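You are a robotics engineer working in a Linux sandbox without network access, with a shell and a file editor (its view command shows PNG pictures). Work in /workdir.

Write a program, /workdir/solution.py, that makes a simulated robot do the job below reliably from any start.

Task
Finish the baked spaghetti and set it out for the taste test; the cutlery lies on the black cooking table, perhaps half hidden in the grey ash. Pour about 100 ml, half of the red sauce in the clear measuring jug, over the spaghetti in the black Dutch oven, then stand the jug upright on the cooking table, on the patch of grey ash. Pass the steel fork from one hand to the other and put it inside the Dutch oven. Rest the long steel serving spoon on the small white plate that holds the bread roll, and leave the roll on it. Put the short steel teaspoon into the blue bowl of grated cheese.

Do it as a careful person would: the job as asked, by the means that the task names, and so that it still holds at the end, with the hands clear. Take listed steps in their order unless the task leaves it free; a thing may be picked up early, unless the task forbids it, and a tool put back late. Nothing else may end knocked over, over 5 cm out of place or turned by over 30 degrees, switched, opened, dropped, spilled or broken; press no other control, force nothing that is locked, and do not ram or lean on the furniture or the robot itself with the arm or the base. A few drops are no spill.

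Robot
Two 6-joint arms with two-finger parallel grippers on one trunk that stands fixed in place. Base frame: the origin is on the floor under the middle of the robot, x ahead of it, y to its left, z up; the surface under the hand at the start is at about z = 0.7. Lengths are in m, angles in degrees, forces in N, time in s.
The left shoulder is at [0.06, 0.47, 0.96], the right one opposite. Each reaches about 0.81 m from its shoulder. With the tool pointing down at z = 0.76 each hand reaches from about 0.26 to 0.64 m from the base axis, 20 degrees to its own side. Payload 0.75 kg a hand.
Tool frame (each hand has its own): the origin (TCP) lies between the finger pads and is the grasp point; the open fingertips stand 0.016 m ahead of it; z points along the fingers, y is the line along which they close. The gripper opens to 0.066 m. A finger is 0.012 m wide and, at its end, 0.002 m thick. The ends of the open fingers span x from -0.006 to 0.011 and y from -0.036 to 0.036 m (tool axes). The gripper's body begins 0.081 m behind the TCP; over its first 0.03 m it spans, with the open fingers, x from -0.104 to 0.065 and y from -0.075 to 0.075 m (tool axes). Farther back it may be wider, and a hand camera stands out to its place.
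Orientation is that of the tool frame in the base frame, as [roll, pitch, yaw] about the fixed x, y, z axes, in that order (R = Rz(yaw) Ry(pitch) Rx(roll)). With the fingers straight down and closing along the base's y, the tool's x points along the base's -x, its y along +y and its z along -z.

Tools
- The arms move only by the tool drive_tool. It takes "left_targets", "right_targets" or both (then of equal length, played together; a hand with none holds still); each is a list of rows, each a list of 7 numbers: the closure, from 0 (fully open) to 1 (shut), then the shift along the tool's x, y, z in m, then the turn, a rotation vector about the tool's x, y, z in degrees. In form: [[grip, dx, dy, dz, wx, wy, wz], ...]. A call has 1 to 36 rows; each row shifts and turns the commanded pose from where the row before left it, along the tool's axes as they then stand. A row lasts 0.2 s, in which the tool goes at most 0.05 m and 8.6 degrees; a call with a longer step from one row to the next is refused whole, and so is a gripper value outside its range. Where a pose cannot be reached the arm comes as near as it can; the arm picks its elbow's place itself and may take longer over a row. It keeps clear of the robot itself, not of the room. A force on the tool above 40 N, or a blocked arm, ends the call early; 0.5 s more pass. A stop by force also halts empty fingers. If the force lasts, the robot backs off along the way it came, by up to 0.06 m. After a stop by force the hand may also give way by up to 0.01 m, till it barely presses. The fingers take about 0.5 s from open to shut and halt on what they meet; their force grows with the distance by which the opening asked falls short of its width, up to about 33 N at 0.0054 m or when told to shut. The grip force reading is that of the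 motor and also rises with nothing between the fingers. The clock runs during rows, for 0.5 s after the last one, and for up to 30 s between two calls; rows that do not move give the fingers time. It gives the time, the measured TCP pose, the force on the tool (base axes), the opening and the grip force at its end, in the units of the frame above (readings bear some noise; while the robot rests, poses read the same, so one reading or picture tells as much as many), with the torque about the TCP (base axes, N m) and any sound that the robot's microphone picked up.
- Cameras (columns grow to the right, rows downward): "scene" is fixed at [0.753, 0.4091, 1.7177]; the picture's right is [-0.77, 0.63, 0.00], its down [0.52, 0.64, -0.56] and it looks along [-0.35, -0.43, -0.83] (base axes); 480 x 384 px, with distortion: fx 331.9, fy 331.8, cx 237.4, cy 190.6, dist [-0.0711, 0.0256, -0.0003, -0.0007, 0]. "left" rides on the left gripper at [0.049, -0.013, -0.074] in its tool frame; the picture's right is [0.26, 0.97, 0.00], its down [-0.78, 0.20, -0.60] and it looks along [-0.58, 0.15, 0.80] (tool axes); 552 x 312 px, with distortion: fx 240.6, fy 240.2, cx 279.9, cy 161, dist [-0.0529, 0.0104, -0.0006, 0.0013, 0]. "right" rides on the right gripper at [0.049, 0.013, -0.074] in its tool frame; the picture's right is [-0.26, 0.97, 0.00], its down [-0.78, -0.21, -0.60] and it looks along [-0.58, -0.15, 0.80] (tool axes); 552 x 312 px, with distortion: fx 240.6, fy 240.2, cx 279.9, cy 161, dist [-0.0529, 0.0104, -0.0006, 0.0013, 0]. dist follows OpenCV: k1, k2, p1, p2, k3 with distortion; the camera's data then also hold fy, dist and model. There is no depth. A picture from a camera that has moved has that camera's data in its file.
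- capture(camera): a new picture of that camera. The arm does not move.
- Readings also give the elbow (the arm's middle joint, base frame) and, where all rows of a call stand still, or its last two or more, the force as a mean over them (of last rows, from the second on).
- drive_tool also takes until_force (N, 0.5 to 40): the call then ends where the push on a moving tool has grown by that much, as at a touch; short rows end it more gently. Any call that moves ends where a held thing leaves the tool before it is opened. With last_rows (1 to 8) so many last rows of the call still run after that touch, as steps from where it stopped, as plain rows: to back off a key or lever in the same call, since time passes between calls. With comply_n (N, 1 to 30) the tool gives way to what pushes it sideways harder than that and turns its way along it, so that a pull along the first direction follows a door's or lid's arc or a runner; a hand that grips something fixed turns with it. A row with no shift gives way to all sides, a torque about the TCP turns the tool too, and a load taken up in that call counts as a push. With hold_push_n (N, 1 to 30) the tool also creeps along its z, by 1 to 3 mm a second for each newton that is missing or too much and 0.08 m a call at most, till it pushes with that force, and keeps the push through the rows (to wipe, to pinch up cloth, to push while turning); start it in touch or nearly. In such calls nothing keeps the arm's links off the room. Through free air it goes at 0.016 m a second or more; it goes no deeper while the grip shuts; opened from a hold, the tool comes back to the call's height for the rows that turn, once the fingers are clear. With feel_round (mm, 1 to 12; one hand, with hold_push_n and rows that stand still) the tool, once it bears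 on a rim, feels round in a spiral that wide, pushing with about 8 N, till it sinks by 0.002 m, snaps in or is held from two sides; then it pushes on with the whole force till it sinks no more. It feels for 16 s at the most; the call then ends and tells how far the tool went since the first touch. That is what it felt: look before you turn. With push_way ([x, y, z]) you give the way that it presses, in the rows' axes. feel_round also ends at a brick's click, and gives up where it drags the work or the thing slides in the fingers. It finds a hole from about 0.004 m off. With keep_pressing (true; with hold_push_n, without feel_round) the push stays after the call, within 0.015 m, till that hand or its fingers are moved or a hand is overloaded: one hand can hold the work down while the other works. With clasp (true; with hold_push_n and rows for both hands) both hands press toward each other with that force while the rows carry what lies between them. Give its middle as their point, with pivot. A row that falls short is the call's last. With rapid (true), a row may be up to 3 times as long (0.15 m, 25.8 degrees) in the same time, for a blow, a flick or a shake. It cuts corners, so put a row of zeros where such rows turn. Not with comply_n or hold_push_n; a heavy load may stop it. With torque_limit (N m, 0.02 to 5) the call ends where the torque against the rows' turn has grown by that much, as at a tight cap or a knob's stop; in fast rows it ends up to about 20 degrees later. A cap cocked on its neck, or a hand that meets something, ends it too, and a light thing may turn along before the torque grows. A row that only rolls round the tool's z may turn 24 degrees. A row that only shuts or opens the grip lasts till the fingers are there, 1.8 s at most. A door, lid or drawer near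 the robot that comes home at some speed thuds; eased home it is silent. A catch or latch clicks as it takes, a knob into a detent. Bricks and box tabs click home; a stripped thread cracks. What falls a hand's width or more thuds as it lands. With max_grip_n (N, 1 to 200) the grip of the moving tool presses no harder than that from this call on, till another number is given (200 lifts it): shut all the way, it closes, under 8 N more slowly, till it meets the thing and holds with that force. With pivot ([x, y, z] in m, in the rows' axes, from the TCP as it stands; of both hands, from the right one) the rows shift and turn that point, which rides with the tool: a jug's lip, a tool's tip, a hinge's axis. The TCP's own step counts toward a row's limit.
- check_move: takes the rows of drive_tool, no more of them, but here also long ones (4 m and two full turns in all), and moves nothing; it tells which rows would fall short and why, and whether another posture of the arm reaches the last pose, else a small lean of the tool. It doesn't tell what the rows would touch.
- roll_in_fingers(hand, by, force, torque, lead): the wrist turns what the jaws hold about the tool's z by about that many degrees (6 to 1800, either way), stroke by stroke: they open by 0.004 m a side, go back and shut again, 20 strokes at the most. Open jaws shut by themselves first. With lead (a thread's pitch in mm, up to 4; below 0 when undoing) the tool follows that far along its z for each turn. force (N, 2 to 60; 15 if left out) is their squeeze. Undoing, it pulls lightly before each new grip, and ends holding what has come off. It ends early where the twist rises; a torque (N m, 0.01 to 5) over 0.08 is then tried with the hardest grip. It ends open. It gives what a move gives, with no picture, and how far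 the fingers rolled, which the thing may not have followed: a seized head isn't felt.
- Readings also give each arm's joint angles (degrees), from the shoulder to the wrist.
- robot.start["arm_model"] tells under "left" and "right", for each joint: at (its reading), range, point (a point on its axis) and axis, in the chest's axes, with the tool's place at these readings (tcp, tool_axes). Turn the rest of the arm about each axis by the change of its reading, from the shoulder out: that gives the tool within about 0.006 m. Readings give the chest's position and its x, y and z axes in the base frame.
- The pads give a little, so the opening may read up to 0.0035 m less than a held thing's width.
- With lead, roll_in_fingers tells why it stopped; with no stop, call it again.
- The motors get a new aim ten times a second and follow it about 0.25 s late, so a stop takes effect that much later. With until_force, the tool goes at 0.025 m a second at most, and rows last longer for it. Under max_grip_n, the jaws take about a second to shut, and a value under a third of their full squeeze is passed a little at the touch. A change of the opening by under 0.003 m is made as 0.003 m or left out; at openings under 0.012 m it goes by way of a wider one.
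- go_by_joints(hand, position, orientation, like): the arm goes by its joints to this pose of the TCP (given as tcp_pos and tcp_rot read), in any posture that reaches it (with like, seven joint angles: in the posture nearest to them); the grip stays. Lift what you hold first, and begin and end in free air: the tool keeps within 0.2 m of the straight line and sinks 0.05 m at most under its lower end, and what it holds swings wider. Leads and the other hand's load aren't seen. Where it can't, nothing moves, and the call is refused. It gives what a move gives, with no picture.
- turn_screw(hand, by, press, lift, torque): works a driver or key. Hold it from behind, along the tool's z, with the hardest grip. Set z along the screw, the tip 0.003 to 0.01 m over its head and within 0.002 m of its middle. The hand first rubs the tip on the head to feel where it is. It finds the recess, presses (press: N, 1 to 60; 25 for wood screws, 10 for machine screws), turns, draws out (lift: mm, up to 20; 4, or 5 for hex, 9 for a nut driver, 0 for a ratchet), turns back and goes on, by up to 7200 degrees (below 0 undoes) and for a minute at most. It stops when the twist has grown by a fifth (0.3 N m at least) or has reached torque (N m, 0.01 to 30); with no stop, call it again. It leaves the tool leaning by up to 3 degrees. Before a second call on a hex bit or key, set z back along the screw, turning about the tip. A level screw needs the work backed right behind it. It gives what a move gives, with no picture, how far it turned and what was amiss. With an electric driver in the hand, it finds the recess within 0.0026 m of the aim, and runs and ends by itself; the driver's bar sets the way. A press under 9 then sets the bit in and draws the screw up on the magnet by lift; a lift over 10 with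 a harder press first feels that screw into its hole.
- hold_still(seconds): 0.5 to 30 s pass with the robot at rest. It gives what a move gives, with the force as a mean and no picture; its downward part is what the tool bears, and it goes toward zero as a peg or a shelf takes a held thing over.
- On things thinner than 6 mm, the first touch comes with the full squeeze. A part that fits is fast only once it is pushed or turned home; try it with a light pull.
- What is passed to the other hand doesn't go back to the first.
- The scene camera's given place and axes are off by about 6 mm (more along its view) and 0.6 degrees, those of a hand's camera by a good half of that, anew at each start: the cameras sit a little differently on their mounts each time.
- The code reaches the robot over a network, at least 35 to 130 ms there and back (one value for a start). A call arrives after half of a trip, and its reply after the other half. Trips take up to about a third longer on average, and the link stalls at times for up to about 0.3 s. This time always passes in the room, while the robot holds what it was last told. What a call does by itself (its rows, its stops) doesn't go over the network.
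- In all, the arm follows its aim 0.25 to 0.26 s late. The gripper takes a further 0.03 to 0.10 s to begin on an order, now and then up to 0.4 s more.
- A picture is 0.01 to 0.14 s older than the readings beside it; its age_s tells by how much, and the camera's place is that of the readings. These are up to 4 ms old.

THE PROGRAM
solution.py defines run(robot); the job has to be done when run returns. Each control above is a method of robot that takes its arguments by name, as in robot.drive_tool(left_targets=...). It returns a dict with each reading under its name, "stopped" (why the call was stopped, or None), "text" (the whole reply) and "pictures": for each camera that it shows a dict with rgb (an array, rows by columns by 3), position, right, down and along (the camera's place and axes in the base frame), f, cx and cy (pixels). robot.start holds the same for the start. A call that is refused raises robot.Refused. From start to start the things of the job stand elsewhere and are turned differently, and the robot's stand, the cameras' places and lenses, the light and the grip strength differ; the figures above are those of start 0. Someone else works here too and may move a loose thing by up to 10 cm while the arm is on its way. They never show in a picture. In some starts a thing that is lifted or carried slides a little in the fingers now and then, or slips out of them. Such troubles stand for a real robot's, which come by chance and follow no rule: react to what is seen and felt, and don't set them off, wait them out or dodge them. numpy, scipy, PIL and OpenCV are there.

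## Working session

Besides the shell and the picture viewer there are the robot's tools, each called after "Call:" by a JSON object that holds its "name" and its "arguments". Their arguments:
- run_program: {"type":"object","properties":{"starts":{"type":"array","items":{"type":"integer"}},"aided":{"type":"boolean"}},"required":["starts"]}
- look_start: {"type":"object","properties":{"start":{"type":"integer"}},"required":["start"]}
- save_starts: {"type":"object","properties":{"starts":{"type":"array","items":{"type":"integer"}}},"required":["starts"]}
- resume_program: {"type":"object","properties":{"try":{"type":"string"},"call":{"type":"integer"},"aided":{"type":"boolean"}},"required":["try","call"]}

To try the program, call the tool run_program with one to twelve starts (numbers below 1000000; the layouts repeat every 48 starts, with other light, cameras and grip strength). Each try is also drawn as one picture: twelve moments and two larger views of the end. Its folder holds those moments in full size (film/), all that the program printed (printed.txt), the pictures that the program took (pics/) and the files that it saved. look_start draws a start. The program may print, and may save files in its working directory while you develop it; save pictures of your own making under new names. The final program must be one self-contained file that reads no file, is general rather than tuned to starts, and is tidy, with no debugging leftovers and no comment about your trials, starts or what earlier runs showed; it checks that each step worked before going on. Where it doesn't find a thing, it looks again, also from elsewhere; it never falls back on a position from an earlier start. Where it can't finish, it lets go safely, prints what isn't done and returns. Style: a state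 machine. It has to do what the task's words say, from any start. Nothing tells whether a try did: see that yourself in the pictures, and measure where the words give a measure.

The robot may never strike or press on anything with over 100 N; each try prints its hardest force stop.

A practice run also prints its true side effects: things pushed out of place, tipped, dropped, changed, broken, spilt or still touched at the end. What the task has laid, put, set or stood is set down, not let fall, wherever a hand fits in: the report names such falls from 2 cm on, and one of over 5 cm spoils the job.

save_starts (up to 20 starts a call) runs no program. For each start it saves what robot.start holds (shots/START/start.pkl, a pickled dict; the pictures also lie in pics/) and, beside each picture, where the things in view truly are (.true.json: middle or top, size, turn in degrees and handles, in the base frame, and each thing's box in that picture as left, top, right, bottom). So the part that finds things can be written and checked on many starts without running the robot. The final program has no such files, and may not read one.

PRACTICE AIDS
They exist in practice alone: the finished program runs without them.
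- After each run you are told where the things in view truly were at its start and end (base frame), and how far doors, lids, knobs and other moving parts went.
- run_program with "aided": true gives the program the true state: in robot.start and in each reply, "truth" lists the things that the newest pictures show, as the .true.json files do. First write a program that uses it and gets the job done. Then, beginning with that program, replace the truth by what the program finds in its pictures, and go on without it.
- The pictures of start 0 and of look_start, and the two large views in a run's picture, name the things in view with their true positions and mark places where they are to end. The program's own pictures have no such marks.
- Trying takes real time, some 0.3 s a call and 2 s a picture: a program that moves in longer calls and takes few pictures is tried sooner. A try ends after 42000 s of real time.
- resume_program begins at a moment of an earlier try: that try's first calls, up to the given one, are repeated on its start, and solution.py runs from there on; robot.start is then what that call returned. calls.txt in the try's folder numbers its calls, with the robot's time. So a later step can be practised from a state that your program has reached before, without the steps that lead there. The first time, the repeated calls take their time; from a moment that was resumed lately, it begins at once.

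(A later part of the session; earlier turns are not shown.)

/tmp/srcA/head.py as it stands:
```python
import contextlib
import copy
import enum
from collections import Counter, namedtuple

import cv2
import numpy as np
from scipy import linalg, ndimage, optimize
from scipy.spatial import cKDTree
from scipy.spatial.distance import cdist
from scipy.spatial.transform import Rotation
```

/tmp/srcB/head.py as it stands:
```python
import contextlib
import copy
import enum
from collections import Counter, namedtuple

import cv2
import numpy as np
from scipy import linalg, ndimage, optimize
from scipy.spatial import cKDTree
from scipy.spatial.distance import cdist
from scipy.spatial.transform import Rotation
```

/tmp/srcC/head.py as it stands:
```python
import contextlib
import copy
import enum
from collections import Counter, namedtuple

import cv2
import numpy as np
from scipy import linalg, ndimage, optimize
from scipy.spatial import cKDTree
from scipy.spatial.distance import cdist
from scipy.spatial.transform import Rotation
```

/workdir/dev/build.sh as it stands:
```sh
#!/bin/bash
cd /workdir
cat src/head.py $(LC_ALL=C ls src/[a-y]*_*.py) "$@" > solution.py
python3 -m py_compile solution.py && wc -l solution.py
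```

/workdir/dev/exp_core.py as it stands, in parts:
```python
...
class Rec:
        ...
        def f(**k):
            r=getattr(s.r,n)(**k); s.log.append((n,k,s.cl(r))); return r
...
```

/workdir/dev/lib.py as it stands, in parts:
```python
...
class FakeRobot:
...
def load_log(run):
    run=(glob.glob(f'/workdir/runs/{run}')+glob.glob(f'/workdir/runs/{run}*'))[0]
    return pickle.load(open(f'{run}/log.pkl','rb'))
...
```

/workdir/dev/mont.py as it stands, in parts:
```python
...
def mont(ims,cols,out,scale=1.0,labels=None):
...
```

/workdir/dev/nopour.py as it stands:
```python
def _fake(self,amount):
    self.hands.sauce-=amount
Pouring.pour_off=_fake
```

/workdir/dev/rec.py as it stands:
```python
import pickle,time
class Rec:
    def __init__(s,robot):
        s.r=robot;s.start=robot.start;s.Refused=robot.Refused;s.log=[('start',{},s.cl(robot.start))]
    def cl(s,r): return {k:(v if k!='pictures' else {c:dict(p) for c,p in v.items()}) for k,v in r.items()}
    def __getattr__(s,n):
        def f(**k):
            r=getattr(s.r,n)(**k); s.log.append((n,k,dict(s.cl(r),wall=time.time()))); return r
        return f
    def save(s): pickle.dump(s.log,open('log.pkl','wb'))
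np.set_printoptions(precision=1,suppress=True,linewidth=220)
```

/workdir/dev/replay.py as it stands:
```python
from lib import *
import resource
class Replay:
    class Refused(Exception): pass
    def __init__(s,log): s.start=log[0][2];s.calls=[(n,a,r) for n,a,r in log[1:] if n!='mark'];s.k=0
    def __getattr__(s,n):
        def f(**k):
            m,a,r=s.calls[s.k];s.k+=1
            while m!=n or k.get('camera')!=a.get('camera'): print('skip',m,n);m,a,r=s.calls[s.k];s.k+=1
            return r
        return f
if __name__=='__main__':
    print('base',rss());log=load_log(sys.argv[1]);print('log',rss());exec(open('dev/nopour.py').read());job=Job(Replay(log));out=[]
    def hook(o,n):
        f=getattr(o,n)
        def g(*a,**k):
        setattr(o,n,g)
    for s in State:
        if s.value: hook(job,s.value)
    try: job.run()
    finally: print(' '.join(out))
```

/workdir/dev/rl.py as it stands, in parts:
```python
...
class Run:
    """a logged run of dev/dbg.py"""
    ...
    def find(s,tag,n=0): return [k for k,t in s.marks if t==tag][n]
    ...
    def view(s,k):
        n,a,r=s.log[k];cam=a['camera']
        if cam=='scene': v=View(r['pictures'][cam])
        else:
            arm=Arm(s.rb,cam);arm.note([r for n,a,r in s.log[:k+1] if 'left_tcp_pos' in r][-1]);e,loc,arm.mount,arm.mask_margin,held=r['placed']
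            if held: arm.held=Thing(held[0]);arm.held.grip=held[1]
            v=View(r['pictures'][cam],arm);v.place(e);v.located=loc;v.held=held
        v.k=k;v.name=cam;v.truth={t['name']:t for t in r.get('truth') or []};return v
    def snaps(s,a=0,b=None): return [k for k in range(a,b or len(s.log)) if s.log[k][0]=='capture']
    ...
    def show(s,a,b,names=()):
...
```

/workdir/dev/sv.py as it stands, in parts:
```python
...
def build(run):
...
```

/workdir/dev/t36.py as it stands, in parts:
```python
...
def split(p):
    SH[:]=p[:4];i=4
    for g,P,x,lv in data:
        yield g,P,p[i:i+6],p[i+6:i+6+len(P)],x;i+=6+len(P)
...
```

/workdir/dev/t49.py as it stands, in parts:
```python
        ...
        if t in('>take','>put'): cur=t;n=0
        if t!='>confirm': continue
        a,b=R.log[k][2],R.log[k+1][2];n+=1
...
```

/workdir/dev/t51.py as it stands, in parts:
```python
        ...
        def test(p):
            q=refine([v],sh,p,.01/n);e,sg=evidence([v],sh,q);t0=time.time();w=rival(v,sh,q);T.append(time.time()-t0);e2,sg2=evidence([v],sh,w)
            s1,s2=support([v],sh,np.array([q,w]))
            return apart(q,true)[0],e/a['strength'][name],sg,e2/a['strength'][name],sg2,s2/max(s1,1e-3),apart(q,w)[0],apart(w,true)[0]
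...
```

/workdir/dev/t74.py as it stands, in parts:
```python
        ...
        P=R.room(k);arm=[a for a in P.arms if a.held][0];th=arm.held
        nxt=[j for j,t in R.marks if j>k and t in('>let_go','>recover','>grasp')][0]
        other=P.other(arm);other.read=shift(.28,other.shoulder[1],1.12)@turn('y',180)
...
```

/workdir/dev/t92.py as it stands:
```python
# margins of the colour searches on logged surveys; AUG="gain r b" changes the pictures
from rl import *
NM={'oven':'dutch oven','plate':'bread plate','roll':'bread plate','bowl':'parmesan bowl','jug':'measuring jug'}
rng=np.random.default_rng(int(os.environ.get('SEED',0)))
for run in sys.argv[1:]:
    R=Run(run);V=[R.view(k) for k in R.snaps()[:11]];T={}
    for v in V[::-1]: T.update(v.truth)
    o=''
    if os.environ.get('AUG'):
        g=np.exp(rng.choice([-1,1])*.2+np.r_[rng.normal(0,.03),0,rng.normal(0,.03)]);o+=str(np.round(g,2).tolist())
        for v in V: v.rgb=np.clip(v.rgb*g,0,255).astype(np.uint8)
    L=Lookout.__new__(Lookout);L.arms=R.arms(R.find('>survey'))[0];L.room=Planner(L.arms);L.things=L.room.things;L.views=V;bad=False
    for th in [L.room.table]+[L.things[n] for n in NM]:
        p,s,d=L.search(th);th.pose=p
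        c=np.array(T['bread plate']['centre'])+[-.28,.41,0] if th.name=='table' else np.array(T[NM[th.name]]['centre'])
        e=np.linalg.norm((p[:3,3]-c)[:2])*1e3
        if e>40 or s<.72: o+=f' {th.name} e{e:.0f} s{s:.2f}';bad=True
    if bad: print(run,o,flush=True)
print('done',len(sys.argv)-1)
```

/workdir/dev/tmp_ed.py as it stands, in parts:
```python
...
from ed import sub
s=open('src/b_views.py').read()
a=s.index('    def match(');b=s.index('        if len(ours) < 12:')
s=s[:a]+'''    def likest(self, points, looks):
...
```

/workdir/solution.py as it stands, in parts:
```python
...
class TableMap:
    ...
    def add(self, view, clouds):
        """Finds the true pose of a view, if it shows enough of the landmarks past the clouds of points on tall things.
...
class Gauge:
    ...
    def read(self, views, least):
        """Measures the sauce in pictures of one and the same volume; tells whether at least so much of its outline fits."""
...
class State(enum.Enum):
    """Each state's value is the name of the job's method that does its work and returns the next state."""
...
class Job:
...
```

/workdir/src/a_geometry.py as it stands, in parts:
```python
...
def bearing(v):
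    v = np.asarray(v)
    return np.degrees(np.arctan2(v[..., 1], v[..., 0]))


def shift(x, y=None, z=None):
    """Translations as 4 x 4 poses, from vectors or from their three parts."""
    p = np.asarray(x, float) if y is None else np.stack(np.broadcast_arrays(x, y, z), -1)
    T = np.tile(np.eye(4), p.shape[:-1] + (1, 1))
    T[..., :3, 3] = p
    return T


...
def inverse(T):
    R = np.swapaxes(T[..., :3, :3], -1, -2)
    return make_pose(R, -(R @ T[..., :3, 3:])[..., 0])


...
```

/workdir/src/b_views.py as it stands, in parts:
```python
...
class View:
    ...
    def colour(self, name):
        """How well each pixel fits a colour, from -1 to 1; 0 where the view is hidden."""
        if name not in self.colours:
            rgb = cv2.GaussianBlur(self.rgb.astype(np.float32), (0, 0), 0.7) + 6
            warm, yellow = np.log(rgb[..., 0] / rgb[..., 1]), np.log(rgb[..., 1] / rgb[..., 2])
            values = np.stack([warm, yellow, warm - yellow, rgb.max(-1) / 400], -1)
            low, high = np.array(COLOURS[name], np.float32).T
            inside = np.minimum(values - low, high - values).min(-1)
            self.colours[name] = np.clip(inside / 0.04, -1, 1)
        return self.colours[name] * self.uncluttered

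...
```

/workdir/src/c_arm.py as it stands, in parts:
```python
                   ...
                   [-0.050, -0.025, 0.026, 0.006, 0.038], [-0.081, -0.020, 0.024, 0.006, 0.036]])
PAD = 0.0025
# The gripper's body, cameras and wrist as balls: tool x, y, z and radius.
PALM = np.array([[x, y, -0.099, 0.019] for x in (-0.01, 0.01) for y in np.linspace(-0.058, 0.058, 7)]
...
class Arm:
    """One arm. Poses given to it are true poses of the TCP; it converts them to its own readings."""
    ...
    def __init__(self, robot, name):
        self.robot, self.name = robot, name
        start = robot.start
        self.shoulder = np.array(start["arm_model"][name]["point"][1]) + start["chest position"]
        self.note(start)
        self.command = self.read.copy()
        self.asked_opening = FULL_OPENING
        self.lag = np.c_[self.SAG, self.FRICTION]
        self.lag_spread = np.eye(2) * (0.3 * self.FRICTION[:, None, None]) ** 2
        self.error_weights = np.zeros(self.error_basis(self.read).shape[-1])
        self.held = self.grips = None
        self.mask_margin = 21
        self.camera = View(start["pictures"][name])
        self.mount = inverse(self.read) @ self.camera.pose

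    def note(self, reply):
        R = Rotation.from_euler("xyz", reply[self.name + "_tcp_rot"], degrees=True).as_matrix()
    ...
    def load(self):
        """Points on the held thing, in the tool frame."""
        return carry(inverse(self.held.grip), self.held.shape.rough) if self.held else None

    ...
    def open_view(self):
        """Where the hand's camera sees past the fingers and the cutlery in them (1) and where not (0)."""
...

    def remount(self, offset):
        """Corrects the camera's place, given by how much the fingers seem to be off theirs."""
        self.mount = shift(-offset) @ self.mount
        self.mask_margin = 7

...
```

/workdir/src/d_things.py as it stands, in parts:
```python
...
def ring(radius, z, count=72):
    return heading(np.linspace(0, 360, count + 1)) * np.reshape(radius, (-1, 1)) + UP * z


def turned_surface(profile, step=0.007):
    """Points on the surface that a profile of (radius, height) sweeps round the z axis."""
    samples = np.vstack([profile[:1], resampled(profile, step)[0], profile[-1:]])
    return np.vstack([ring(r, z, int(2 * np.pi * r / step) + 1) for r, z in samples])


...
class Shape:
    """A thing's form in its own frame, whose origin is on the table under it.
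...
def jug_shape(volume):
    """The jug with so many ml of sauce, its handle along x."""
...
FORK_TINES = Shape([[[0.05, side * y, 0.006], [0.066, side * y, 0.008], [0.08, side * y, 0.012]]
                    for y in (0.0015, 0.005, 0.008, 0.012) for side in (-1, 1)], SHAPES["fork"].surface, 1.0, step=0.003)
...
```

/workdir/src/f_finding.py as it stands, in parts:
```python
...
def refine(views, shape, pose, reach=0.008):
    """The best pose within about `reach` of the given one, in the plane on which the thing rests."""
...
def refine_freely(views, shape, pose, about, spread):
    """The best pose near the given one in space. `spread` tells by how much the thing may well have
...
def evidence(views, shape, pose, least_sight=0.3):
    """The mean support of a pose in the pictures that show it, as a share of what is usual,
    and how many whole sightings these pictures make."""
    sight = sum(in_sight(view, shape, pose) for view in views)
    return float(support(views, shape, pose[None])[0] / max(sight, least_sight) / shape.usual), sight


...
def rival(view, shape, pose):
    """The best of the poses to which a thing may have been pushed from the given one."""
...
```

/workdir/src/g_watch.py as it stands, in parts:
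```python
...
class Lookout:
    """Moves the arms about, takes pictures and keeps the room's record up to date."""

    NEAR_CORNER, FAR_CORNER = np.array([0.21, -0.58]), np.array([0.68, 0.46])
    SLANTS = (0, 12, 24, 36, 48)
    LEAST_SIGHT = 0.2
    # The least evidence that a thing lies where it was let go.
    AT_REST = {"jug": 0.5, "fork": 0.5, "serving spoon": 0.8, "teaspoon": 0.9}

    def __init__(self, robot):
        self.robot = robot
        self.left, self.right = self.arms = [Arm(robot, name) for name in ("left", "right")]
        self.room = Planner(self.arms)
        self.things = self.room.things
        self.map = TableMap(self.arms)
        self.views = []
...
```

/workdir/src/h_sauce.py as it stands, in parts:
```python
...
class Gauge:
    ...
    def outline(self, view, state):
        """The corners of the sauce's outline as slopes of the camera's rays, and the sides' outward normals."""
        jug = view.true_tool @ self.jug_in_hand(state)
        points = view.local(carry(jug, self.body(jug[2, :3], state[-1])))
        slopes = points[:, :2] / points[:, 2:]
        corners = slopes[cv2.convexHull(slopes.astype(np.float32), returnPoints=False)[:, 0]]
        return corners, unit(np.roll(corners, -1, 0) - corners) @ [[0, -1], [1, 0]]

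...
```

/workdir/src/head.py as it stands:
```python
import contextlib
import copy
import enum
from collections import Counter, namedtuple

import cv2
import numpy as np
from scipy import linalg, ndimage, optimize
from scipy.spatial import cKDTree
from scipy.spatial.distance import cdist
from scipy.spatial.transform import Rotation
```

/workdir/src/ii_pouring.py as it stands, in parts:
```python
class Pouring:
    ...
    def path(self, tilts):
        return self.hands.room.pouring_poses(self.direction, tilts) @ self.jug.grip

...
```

```bash
cd /workdir && cat src/a_geometry.py src/h_sauce.py
```

```text
# ------------------------------------------------------------------ geometry

UP = np.array([0.0, 0.0, 1.0])
TABLE_Z, TABLE_DEPTH, ASH_TOP = 0.70, 0.39, 0.008


def unit(v):
    v = np.asarray(v, float)
    return v / np.maximum(np.linalg.norm(v, axis=-1, keepdims=True), 1e-12)


def wrap(degrees):
    return (np.asarray(degrees) + 180.0) % 360.0 - 180.0


def heading(degrees):
    """Level unit vectors with the given bearings."""
    a = np.radians(degrees)
    return np.stack([np.cos(a), np.sin(a), np.zeros_like(a)], -1)


def bearing(v):
    v = np.asarray(v)
    return np.degrees(np.arctan2(v[..., 1], v[..., 0]))


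def shift(x, y=None, z=None):
    """Translations as 4 x 4 poses, from vectors or from their three parts."""
    p = np.asarray(x, float) if y is None else np.stack(np.broadcast_arrays(x, y, z), -1)
    T = np.tile(np.eye(4), p.shape[:-1] + (1, 1))
    T[..., :3, 3] = p
    return T


def turn(axis, degrees):
    """Rotations about the x, y or z axis as 4 x 4 poses."""
    a = np.radians(np.asarray(degrees, float))
    i, j = {"x": (1, 2), "y": (2, 0), "z": (0, 1)}[axis]
    T = np.tile(np.eye(4), a.shape + (1, 1))
    T[..., i, i] = T[..., j, j] = np.cos(a)
    T[..., j, i] = np.sin(a)
    T[..., i, j] = -np.sin(a)
    return T


def make_pose(R, p):
    T = shift(p)
    T[..., :3, :3] = R
    return T


def inverse(T):
    R = np.swapaxes(T[..., :3, :3], -1, -2)
    return make_pose(R, -(R @ T[..., :3, 3:])[..., 0])


def carry(T, points):
    """Points (n x 3) taken through one pose or many."""
    return np.asarray(points) @ np.swapaxes(T[..., :3, :3], -1, -2) + T[..., None, :3, 3]


def nudged(T, change):
    """Poses shifted by change[:3] and turned about their origins by change[3:] (radians), in base axes."""
    change = np.asarray(change)
    R = Rotation.from_rotvec(change[..., 3:].reshape(-1, 3)).as_matrix().reshape(change.shape[:-1] + (3, 3))
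    return make_pose(R @ T[..., :3, :3], T[..., :3, 3] + change[..., :3])


def difference(A, B):
    """The change for which nudged(A, change) is B."""
    R = B[..., :3, :3] @ np.swapaxes(A[..., :3, :3], -1, -2)
    spin = Rotation.from_matrix(R.reshape(-1, 3, 3)).as_rotvec().reshape(R.shape[:-1])
    return np.concatenate([B[..., :3, 3] - A[..., :3, 3], spin], -1)


def apart(A, B):
    """Distance (m) and angle (degrees) between poses."""
    change = difference(A, B)
    return np.linalg.norm(change[..., :3], axis=-1), np.degrees(np.linalg.norm(change[..., 3:], axis=-1))


def line(A, B):
    """Closely spaced poses along the straight way from A to B."""
    distance, angle = apart(A, B)
    count = int(max(distance / 0.008, angle / 2.5)) + 2
    return nudged(A, np.linspace(0, 1, count)[:, None] * difference(A, B))


def through(*poses):
    return np.concatenate([line(A, B) for A, B in zip(poses, poses[1:])])


def raised(T, height):
    return shift(0, 0, height) @ T


def withdrawn(T, distance):
    return T @ shift(0, 0, -distance)


def combinations(*values):
    """All combinations of the values, as one flat array for each argument."""
    return [v.ravel() for v in np.meshgrid(*values, indexing="ij")]


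def cheapest(costs, count):
    """The numbers of at most so many of the least finite costs."""
    return np.argsort(costs, kind="stable")[:min(np.isfinite(costs).sum(), count)]


# ------------------------------------------------------------------ measuring the sauce

class Gauge:
    """Measures the sauce in the held jug by fitting its outline in the pictures of the hand's camera.

    The unknowns are the shift and the turn of the jug in the hand, and the volume (ml).
    """

    SPOUT, WEIR = np.array([-0.0715, 0.0, 0.145]), np.array([-0.063, 0.0, 0.145])
    HEIGHTS = np.linspace(SAUCE_BOTTOM, 0.145, 141)
    SPREAD = np.r_[0.004, 0.004, 0.006, np.radians([2.0, 2.0, 1.0]), 200.0]
    SLIDE = np.array([0, 0.005, 0.01, 0, 0, 0])
    POINT_WEIGHT = 0.35

    def __init__(self, grip, volume):
        self.in_hand = inverse(grip) @ shift(0, 0, 0.1)
        self.state = np.r_[np.zeros(6), volume]

    @property
    def volume(self):
        return self.state[-1]

    @property
    def grip(self):
        return inverse(self.jug_in_hand(self.state))

    def jug_in_hand(self, state):
        return nudged(self.in_hand, state[:6]) @ shift(0, 0, -0.1)

    @classmethod
    def volume_under(cls, up, level):
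        """The volume inside the jug below a plane, which is given in the jug's frame."""
        radii = sauce_radius(cls.HEIGHTS)
        chord = np.clip((level - up[2] * cls.HEIGHTS) / (max(np.hypot(up[0], up[1]), 0.02) * radii), -1, 1)
        areas = radii ** 2 * (np.arccos(-chord) + chord * np.sqrt(1 - chord ** 2))
        return (areas[1:] + areas[:-1]).sum() / 2 * (cls.HEIGHTS[1] - cls.HEIGHTS[0]) * 1e6

    @classmethod
    def tilt_for(cls, volume):
        """The tilt at which the jug keeps just this volume."""
        def kept(tilt):
            up = turn("y", tilt)[:3, 2]
            return cls.volume_under(up, up @ cls.WEIR)
        return optimize.brentq(lambda tilt: kept(tilt) - np.clip(volume, 5, 900), 0, 89)

    def body(self, up, volume):
        """Points on the edges of the sauce, in the jug's frame."""
        level = optimize.brentq(lambda level: self.volume_under(up, level) - np.clip(volume, 5, 900), -0.1, 0.2)
        depth, radius = level - up[2] * SAUCE_BOTTOM, sauce_radius(SAUCE_BOTTOM)
        wet = np.degrees(np.arccos(np.clip(-depth / max(np.hypot(up[0], up[1]) * radius, 1e-6), -1, 1)))
        outward = heading(bearing(-up) + np.linspace(-wet, wet, 61))
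        foot, wall = radius * outward + SAUCE_BOTTOM * UP, UP + SAUCE_FLARE * outward
        rise = np.clip((level - foot @ up) / np.maximum(wall @ up, 1e-3), 0, self.HEIGHTS[-1])
        return np.vstack([foot, foot + rise[:, None] * wall])

    def outline(self, view, state):
        """The corners of the sauce's outline as slopes of the camera's rays, and the sides' outward normals."""
        jug = view.true_tool @ self.jug_in_hand(state)
        points = view.local(carry(jug, self.body(jug[2, :3], state[-1])))
        slopes = points[:, :2] / points[:, 2:]
        corners = slopes[cv2.convexHull(slopes.astype(np.float32), returnPoints=False)[:, 0]]
        return corners, unit(np.roll(corners, -1, 0) - corners) @ [[0, -1], [1, 0]]

    def border(self, view, state, reach):
        """Where the red ends in the picture, sought within `reach` pixels across the expected outline,
        and at how many places it goes on beyond that."""
        corners, _ = self.outline(view, state)
        points, tangents = resampled(np.vstack([corners, corners[:1]]), 4 / view.K[0, 0])
        offsets = np.arange(-reach - 2, reach + 2.1, 0.5) / view.K[0, 0]
        lines = points[:, None] + offsets[:, None] * (tangents @ [[0, -1], [1, 0]])[:, None]
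        pixels = view.to_pixels(np.dstack([lines, np.ones(lines.shape[:2])]))
        red = pick(cv2.GaussianBlur(view.rgb.astype(np.float32) @ np.float32([1, -2, 1]), (0, 0), 0.8), pixels)
        clear = pick(view.open_view, pixels) > 0.99
        drop = (red[:, :-6] - red[:, 6:]) * (clear[:, :-6] & clear[:, 6:])
        best = drop.argmax(1)
        weight = np.maximum(drop - 0.6 * drop.max(1, keepdims=True), 0) * (np.abs(np.arange(drop.shape[1]) - best[:, None]) < 6)
        found = (weight[..., None] * lines[:, 3:-3]).sum(1) / (weight.sum(1)[:, None] + 1e-9)
        full, seen = np.percentile(red[:, :4], 75), clear.mean(1) > 0.8
        return found[seen & (drop.max(1) > 0.2 * full)], (seen & (red.min(1) > 0.5 * full)).sum()

    def fit(self, views, state):
        """The unknowns that suit pictures of the sauce, from a guess at them, and the least length of outline (pixels)
        that fits in one of the pictures, less the length that cuts through the red."""
        def misses(state, borders):
            parts = []
            for view, border in zip(views, borders):
                corners, normals = self.outline(view, state)
                parts.append((border @ normals.T - (corners * normals).sum(1)).max(1) * view.K[0, 0])
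            return parts

        def residuals(state, borders, scale):
            miss = np.concatenate(misses(state, borders))
            softened = np.sign(miss) * scale * np.sqrt(np.log1p((miss / scale) ** 2))
            return np.r_[self.POINT_WEIGHT * softened, (state - self.state) / self.SPREAD]

        for reach in (20, 12, 6, 3):
            borders, cuts = zip(*(self.border(view, state, reach) for view in views))
            state = optimize.least_squares(residuals, state, args=(borders, reach / 3), x_scale=self.SPREAD, max_nfev=15).x
        return state, 4 * min((np.abs(miss) < 1).sum() - cut for miss, cut in zip(misses(state, borders), cuts))

    def read(self, views, least):
        """Measures the sauce in pictures of one and the same volume; tells whether at least so much of its outline fits."""
        guesses = [np.r_[self.state[:6] + slid * self.SLIDE, share * self.volume] for slid in (0, 1) for share in (1.3, 1.0, 0.75, 0.5)]
        state, length = max((self.fit(views, guess) for guess in guesses), key=lambda fit: fit[1])
        if length >= least:
            self.state = state
        return length >= least
```

```bash
cd /workdir && python3 - <<'E'
import sys;sys.path.insert(0,'dev');from ed import sub
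sub('src/b_views.py',
('''            rgb = cv2.GaussianBlur(self.rgb.astype(np.float32), (0, 0), 0.7) + 6
''','''            rgb = (cv2.GaussianBlur(self.rgb.astype(np.float32), (0, 0), 0.7) + 6) * (self.arm.balance if self.arm else 1)
'''))
sub('src/c_arm.py',
('''        self.mount = inverse(self.read) @ self.camera.pose
''','''        self.mount = inverse(self.read) @ self.camera.pose
        self.balance = self.white_balance()
'''),
('''    def remount(self, offset):''','''    def white_balance(self):
        """The gains that free the hand's camera of its colour cast, by the grey of the fingers."""
        fingers = cv2.erode(1 - self.open_view(), np.ones((55, 55))) > 0
        gains = FINGER_TINT / (self.camera.rgb[fingers].mean(0) + 6)
        return np.float32(gains / gains.mean())

    def remount(self, offset):'''),
('''PAD = 0.0025
''','''PAD, FINGER_TINT = 0.0025, (1.0, 1.0, 0.96)
'''))
sub('dev/t92.py',
('''    R=Run(run);V=[R.view(k) for k in R.snaps()[:11]];T={}
''','''    R=Run(run);g=np.exp(rng.choice([-1,1])*.2+np.r_[rng.normal(0,.03),0,rng.normal(0,.03)])
    for p in R.rb.start['pictures'].values() if os.environ.get('AUG') else (): p['rgb']=np.clip(p['rgb']*g+.5,0,255).astype(np.uint8)
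    V=[R.view(k) for k in R.snaps()[:11]];T={}
'''),('''        g=np.exp(rng.choice([-1,1])*.2+np.r_[rng.normal(0,.03),0,rng.normal(0,.03)]);o+=''','''        o+='''),
('v.rgb*g,0','v.rgb*g+.5,0'),
('''        if e>40 or s<.72:''','''        S.setdefault(th.name,[]).append(s)
        if e>40 or s<.5:'''),('for run in sys','S={}\nfor run in sys'),
("print('done',len(sys.argv)-1)","print({k:np.round(np.percentile(v,[0,10,50]),2).tolist() for k,v in S.items()})"))
E
cd dev; export OMP_NUM_THREADS=1 OPENBLAS_NUM_THREADS=1; A=$(ls -d ../runs/03[0-2]_*/log.pkl | sed 's/...runs.//;s/.log.pkl//'); B=$(ls -d ../runs/02[7-9]_*/log.pkl | sed 's/...runs.//;s/.log.pkl//'); (AUG=1 timeout 400 python3 t92.py $A > /tmp/a1.txt 2>&1 & AUG=1 SEED=1 timeout 400 python3 t92.py $B > /tmp/a2.txt 2>&1; wait); cat /tmp/a1.txt /tmp/a2.txt | cut -c1-260
python3 - <<'E'
from lib import *
np.set_printoptions(precision=3)
B=np.array([[Arm(FakeRobot(pickle.load(open(f'../shots/{n}/start.pkl','rb'))),k).balance for k in('left','right')] for n in range(48)])
print(B.mean(0),B.std(0),B.min(0),B.max(0))
st=pickle.load(open('../shots/5/start.pkl','rb'));ims=[]
for n in (5,9):
  for k in('left','right'):
    a=Arm(FakeRobot(pickle.load(open(f'../shots/{n}/start.pkl','rb'))),k);f=cv2.erode(1-a.open_view(),np.ones((55,55)))>0;im=a.camera.rgb[...,::-1].copy()
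    im[cv2.Canny(f.astype(np.uint8)*255,50,100)>0]=(0,255,0);ims.append(im)
mont(ims,2,'v.png',.7)
E
```

```text
030_start102 [1.23, 1.22, 1.2] oven e41 s0.81
032_start70 [0.8, 0.82, 0.84] plate e14 s0.41
{'table': [0.72, 0.8, 0.96], 'oven': [0.72, 0.82, 1.04], 'plate': [0.41, 0.55, 0.65], 'roll': [0.62, 0.68, 0.77], 'bowl': [0.66, 0.77, 0.96], 'jug': [0.54, 0.71, 0.87]}
027_start81 [0.81, 0.82, 0.85] oven e45 s0.73
027_start83 [1.26, 1.22, 1.13] jug e15 s0.48
029_start142 [0.81, 0.82, 0.8] plate e8 s0.47
{'table': [0.75, 0.79, 0.91], 'oven': [0.73, 0.89, 1.1], 'plate': [0.47, 0.52, 0.62], 'roll': [0.61, 0.65, 0.76], 'bowl': [0.66, 0.69, 0.91], 'jug': [0.48, 0.65, 0.8]}
[[1.003 0.99  1.008]
 [1.011 0.997 0.992]] [[0.032 0.01  0.035]
 [0.031 0.009 0.033]] [[0.912 0.963 0.936]
 [0.944 0.979 0.898]] [[1.081 1.007 1.126]
 [1.105 1.018 1.065]]
```

View /workdir/dev/v.png

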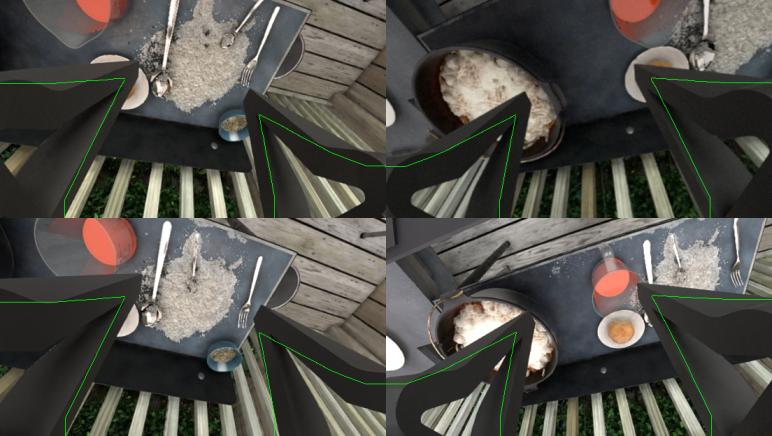

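```bash
cd /workdir && python3 - <<'E'
import sys;sys.path.insert(0,'dev');from ed import sub
sub('src/c_arm.py',
('''        """The gains that free the hand's camera of its colour cast, by the grey of the fingers."""
        fingers = cv2.erode(1 - self.open_view(), np.ones((55, 55))) > 0
        gains = FINGER_TINT / (self.camera.rgb[fingers].mean(0) + 6)
''','''        """The gains that free the hand's camera of its colour cast, by the dark grey of the fingers."""
        pixels = self.camera.rgb[cv2.erode(1 - self.open_view(), np.ones((55, 55))) > 0]
        dark = pixels.sum(1) <= np.percentile(pixels.sum(1), 80)
        gains = FINGER_TINT / (pixels[dark].mean(0) + 6)
'''))
E
cd dev; export OMP_NUM_THREADS=1 OPENBLAS_NUM_THREADS=1; python3 - <<'E'
from lib import *
np.set_printoptions(precision=3)
B=np.array([[Arm(FakeRobot(pickle.load(open(f'../shots/{n}/start.pkl','rb'))),k).balance for k in('left','right')] for n in range(48)])
print(B.mean(0),B.std(0))
E
A=$(ls -d ../runs/03[0-2]_*/log.pkl | sed 's/...runs.//;s/.log.pkl//'); (timeout 400 python3 t92.py $A > /tmp/a1.txt 2>&1 & SRC=/workdir/src_old11 timeout 400 python3 t92.py $(echo $A | sed 's/032_start69//') > /tmp/a2.txt 2>&1; wait); cat /tmp/a1.txt /tmp/a2.txt | cut -c1-260
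cd ..; dev/build.sh; python3 - <<'E'
import ast,re,collections
src=open('/workdir/solution.py').read();t=ast.parse(src)
words=collections.Counter(re.findall(r'\w+',src))
names=set()
for n in ast.walk(t):
    if isinstance(n,(ast.FunctionDef,ast.ClassDef)): names.add(n.name)
    elif isinstance(n,ast.Name) and isinstance(n.ctx,ast.Store): names.add(n.id)
    elif isinstance(n,ast.Attribute) and isinstance(n.ctx,ast.Store): names.add(n.attr)
    elif isinstance(n,ast.alias): names.add(n.name)
loads={n.id for n in ast.walk(t) if isinstance(n,ast.Name) and isinstance(n.ctx,ast.Load)}|{n.attr for n in ast.walk(t) if isinstance(n,ast.Attribute) and isinstance(n.ctx,ast.Load)}
print(sorted(names-loads));print(max(map(len,src.split('\n'))),sum(len(l)>140 for l in src.split('\n')), re.findall(r'\n{4,}|[^\n]\n{1,2}# -----.*',src))
for f in ast.walk(t):
    if isinstance(f,ast.FunctionDef):
        used={n.id for n in ast.walk(f) if isinstance(n,ast.Name) and isinstance(n.ctx,ast.Load)}
        un=[a.arg for a in f.args.args if a.arg not in used and a.arg not in('self','cls')]+[n.id for n in ast.walk(f) if isinstance(n,ast.Name) and isinstance(n.ctx,ast.Store) and n.id not in used and n.id!='_']
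        if un: print(f.name,un)
E
```

```text
[[1.009 0.999 0.992]
 [1.011 1.001 0.988]] [[0.033 0.01  0.035]
 [0.033 0.009 0.034]]
030_start102  oven e40 s0.87
032_start70  plate e14 s0.44
{'table': [0.73, 0.79, 0.93], 'oven': [0.76, 0.87, 1.06], 'plate': [0.44, 0.54, 0.64], 'roll': [0.63, 0.69, 0.75], 'bowl': [0.72, 0.79, 1.04], 'jug': [0.57, 0.74, 0.85]}
030_start102  oven e40 s0.86
032_start70  plate e14 s0.44
{'table': [0.71, 0.76, 0.92], 'oven': [0.76, 0.86, 1.06], 'plate': [0.44, 0.54, 0.66], 'roll': [0.65, 0.69, 0.75], 'bowl': [0.68, 0.86, 1.03], 'jug': [0.58, 0.74, 0.84]}
2416 solution.py
['_', 'block', 'check', 'finish', 'lay_cutlery', 'make_room', 'numpy', 'pour', 'recover', 'stand_jug', 'take_fork', 'take_jug']
147 3 [']\n# ------------------------------------------------------------------ pictures', '}\n# ------------------------------------------------------------------ the room', '\n\n\n\n\n', 'g\n# ------------------------------------------------------------------ finding things', '\n\n\n\n']
prior ['block', 'block', 'block']
```

```bash
cd /workdir/dev; export OMP_NUM_THREADS=1 OPENBLAS_NUM_THREADS=1; python3 - <<'E' 2>&1 | tail -40
from rl import *
for run in '016_start0 016_start23 016_start3 019_start0 019_start18 019_start23'.split():
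    R=Run(run);k0=R.find('<pour');o=run
    for k,t in R.marks:
        if k<k0: continue
        m=R.log[k][2]
        if t=='>confirm':
            v=R.view(R.snaps(0,k)[-1]);p=m['things']['jug'][0]
            if m['things']['jug'][2] or m['things']['jug'][1] is not None or p is None: continue
            S=jug_shape(100);p=refine([v],S,p,.01);h,s=evidence([v],S,p);th=evidence([v],S,rival(v,S,p),max(s,.3))[0];o+=f' c{h:.2f}/{th:.2f}'
        if t=='>let_go':
            name=[h for h in m['held'] if h][0]
            if name not in('jug','fork'): continue
            ks=[j for j in R.snaps(k) if R.log[j][1]['camera']!='scene']
            if not ks: continue
            v=R.view(ks[0]);p=m['things'][name][0];S=jug_shape(100) if name=='jug' else FORK_TINES
            q=refine_freely([v],S,p,p@shift(S.outline.mean(0)),(0.008, 0.008, 0.007, 8, 5, 8) if name=='fork' else (0.006, 0.006, 0.002, 0, 0, 5));e,s=evidence([v],S,q);o+=f' {name}{e:.2f}({s:.1f})'
    print(o)
for run in('032_start91','031_start90'):
    R=Run(run)
    for i,(k,t) in enumerate(R.marks):
        if t=='>grasp' and R.marks[i+1][1]=='>recover':
            p=R.log[k][2]['things']['serving spoon'][0];print(run,np.round(p[:2,3]*1e3),bearing(p[:3,0]).round(),'tool',np.round(R.log[k][2]['pose'][0][:3,3]*1e3));R.show(k-4,k+9,('serving spoon',))
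E
```

```text
016_start0 jug0.00(0.0) jug0.00(0.0)
016_start23 jug1.28(0.5) jug1.58(0.3) fork0.87(1.0)
016_start3 jug0.44(0.1) fork0.93(1.0) jug1.32(0.3) fork1.05(1.0)
019_start0 jug0.00(0.0) jug0.00(0.0) fork1.03(1.0)
019_start18 jug0.32(0.1) jug0.22(0.0)
019_start23 jug1.38(0.4) jug1.61(0.3) fork0.68(1.0)
032_start91 [448. 133.] -8.0 tool [477. 129. 725.]
98 >confirm
99 <confirm
100 driv l 3 [473 138 719] [ 18 -14 -10] 0.028  
101 driv l 3 [480 135 727] [-1  0 -8] 0.028  
102 >grasp
103 driv l 1 [482 134 729] [ 0  0 -2] 0.0  
104 driv l 1 [482 134 731] [-3  2 -6] 0.028  
105 >recover
106 driv l 8 [482 133 805] [ 2 -1 -8] 0.028  
107 <recover
108 >make_room
109 >take
110 driv l 32 [471 136 801] [ 2 -2  5] 0.028  
031_start90 [483. 183.] 175.0 tool [453. 185. 724.]
40 driv l 5 [459 174 725] [-14  11   9] 0.0281  
41 cap l 1 serving[548 180 711]t12y175.0
42 >confirm
43 <confirm
44 >grasp
45 driv l 1 [459 174 724] [-8  7  7] 0.0  
46 driv l 1 [459 172 725] [-6  5  7] 0.0277  
47 >recover
48 driv l 8 [454 174 787] [ 0  1 -9] 0.0281  
49 <recover
50 >make_room
51 >take
52 driv l 3 [459 175 791] [ 9 -8 -5] 0.0281  
```

```bash
cd /workdir && python3 - <<'E'
import re
h=open('src/head.py').read().strip('\n')
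open('src/head.py','w').write('''"""Finishes the baked spaghetti and sets it out for the taste test.

The robot pours half of the sauce into the Dutch oven, stands the jug on the ash, passes the fork from
its left hand to its right and lays it in the oven, rests the serving spoon on the bread plate and puts
the teaspoon into the cheese. `Job`, at the end of this file, is the state machine that runs these steps.

Things are found by fitting their outlines to the pictures of the hands' cameras. Poses are 4 x 4
matrices in the base frame; lengths are in metres, angles in degrees and volumes in millilitres.
"""

'''+h+'\n')
open('dev/build.sh','w').write('''#!/bin/bash
cd /workdir
python3 - src/head.py $(LC_ALL=C ls src/[a-y]*_*.py) "$@" > solution.py <<'P'
import sys
print("\\n\\n\\n".join(open(f).read().strip("\\n") for f in sys.argv[1:]))
P
python3 -m py_compile solution.py && wc -l solution.py
''')
E
dev/build.sh; awk 'length>138{print FILENAME": "FNR": "$0}' src/*.py; grep -n "#" solution.py | grep -v -- "-----" | cut -c1-170; grep -n "print(\|open(\|truth" solution.py | cut -c1-140
```

```text
2429 solution.py
src/d_things.py: 114:                    [("bread", ring(0.015, 0.04, 8), 0.6), ("pale", ring(0.068, 0.017, 16), 1.0), ("pale", ring(0.092, 0.02, 16), -0.5)], 0.08),
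src/d_things.py: 115:     "roll": Shape([ring(0.044, 0.024)], turned_surface([(0.037, 0.012), (0.039, 0.022), (0.035, 0.034), (0.024, 0.046), (0.0, 0.053)], 0.005), 0.7,
src/d_things.py: 117:     "bowl": Shape([ring(0.0525, 0.055)], turned_surface([(0.035, 0.0), (0.046, 0.025), (0.0525, 0.056), (0.042, 0.033), (0.0, 0.033)], 0.005), 0.8,
136:# Ranges of log(red / green), log(green / blue), their difference and the brightness.
472:# Cross sections of a finger: tool z, least and greatest tool x, inner and outer face beyond half the opening.
476:# The gripper's body, cameras and wrist as balls: tool x, y, z and radius.
529:    # kinematics
654:    # motion
980:# For pouring, one finger lies on the handle's bar and the other inside the wall, so that the jug cannot swing.
1011:# What each piece of cutlery goes to, and its possible poses in that thing's frame.
1022:    # Things are sought in this order, since a small outline also fits a part of a larger one.
1121:            # A low jug may pass closely over the table and the cutlery.
1275:    # cutlery
1329:    # the jug
1444:    # places in between
1715:    # The least evidence that a thing lies where it was let go.
2186:    # The last ml at a tilt run too slowly to be waited for.
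2251:    # Besides setbacks, pictures that show too little make the fits fail.
1864:        print(f"The {thing.name} was not found on the table.")
2272:                print(f"{state.name}: {setback}")
2276:        print("Not done: " + ", ".join(undone) if undone else "The job is done.")
```

```bash
cd /workdir && python3 - <<'E'
import sys;sys.path.insert(0,'dev');from ed import sub
sub('src/d_things.py',
('''("pale", ring(0.068, 0.017, 16), 1.0), ("pale", ring(0.092, 0.02, 16), -0.5)], 0.08),''','''("pale", ring(0.068, 0.017, 16), 1.0),
                    ("pale", ring(0.092, 0.02, 16), -0.5)], 0.08),'''),
('''Shape([ring(0.044, 0.024)], turned_surface(''','''Shape([ring(0.044, 0.024)],
                  turned_surface('''),
('''Shape([ring(0.0525, 0.055)], turned_surface(''','''Shape([ring(0.0525, 0.055)],
                  turned_surface('''))
E
dev/build.sh; export OMP_NUM_THREADS=1 OPENBLAS_NUM_THREADS=1; (timeout 250 python3 dev/replay.py 032_start130 2>&1 | grep -v "^skip" | tail -8 | cut -c1-500 > /tmp/a1.txt & cat > /tmp/rp.py <<'E'
import sys;sys.path.insert(0,'dev')
from replay import *
job=Job(Replay(load_log('032_start70')))
_n=Job.next_step;Job.next_step=lambda s: State.END if s.poured else _n(s)
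job.run();print(job.hands.sauce,job.sauce_to_keep)
E
timeout 250 python3 /tmp/rp.py 2>&1 | grep -v "^skip" | tail -6 | cut -c1-200; WHAT=ser python3 dev/t90.py 0 ; wait); cat /tmp/a1.txt; python3 -c "
import importlib.util as u;s=u.spec_from_file_location('s','solution.py');m=u.module_from_spec(s);s.loader.exec_module(m);print(m.run)"
```

```text
2432 solution.py
RECOVER: list index out of range
RECOVER: list index out of range
RECOVER: list index out of range
RECOVER: list index out of range
Not done: pouring the sauce, passing the fork, placing the jug, placing the fork, placing the serving spoon, placing the teaspoon
200.0 None
0  serL2. jugR2~. jugL8. forL1>! *ser teaL3. jugL7. serL4! teaL0! 19s 
TAKE_JUG: list index out of range
TAKE_JUG: list index out of range
TAKE_JUG: list index out of range
TAKE_JUG: list index out of range
TAKE_JUG: list index out of range
TAKE_JUG: list index out of range
Not done: pouring the sauce, passing the fork, placing the jug, placing the fork, placing the serving spoon, placing the teaspoon
survey:194/266/15s make_room:191/228/15s take_jug:231/277/1s recover:231/231/0s recover:218/218/0s recover:218/218/0s recover:218/218/0s recover:218/218/0s recover:218/218/0s recover:218/218/0s recover:218/218/0s recover:218/218/0s recover:218/218/0s recover:218/218/0s recover:218/218/0s finish:218/268/2s
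<function run at 0x7f0b52738b80>
```

```bash
cd /workdir && rm -rf src_old12 && cp -r src src_old12 && dev/build.sh dev/rec.py dev/nopour.py dev/dbg.py
```

```text
2477 solution.py
```

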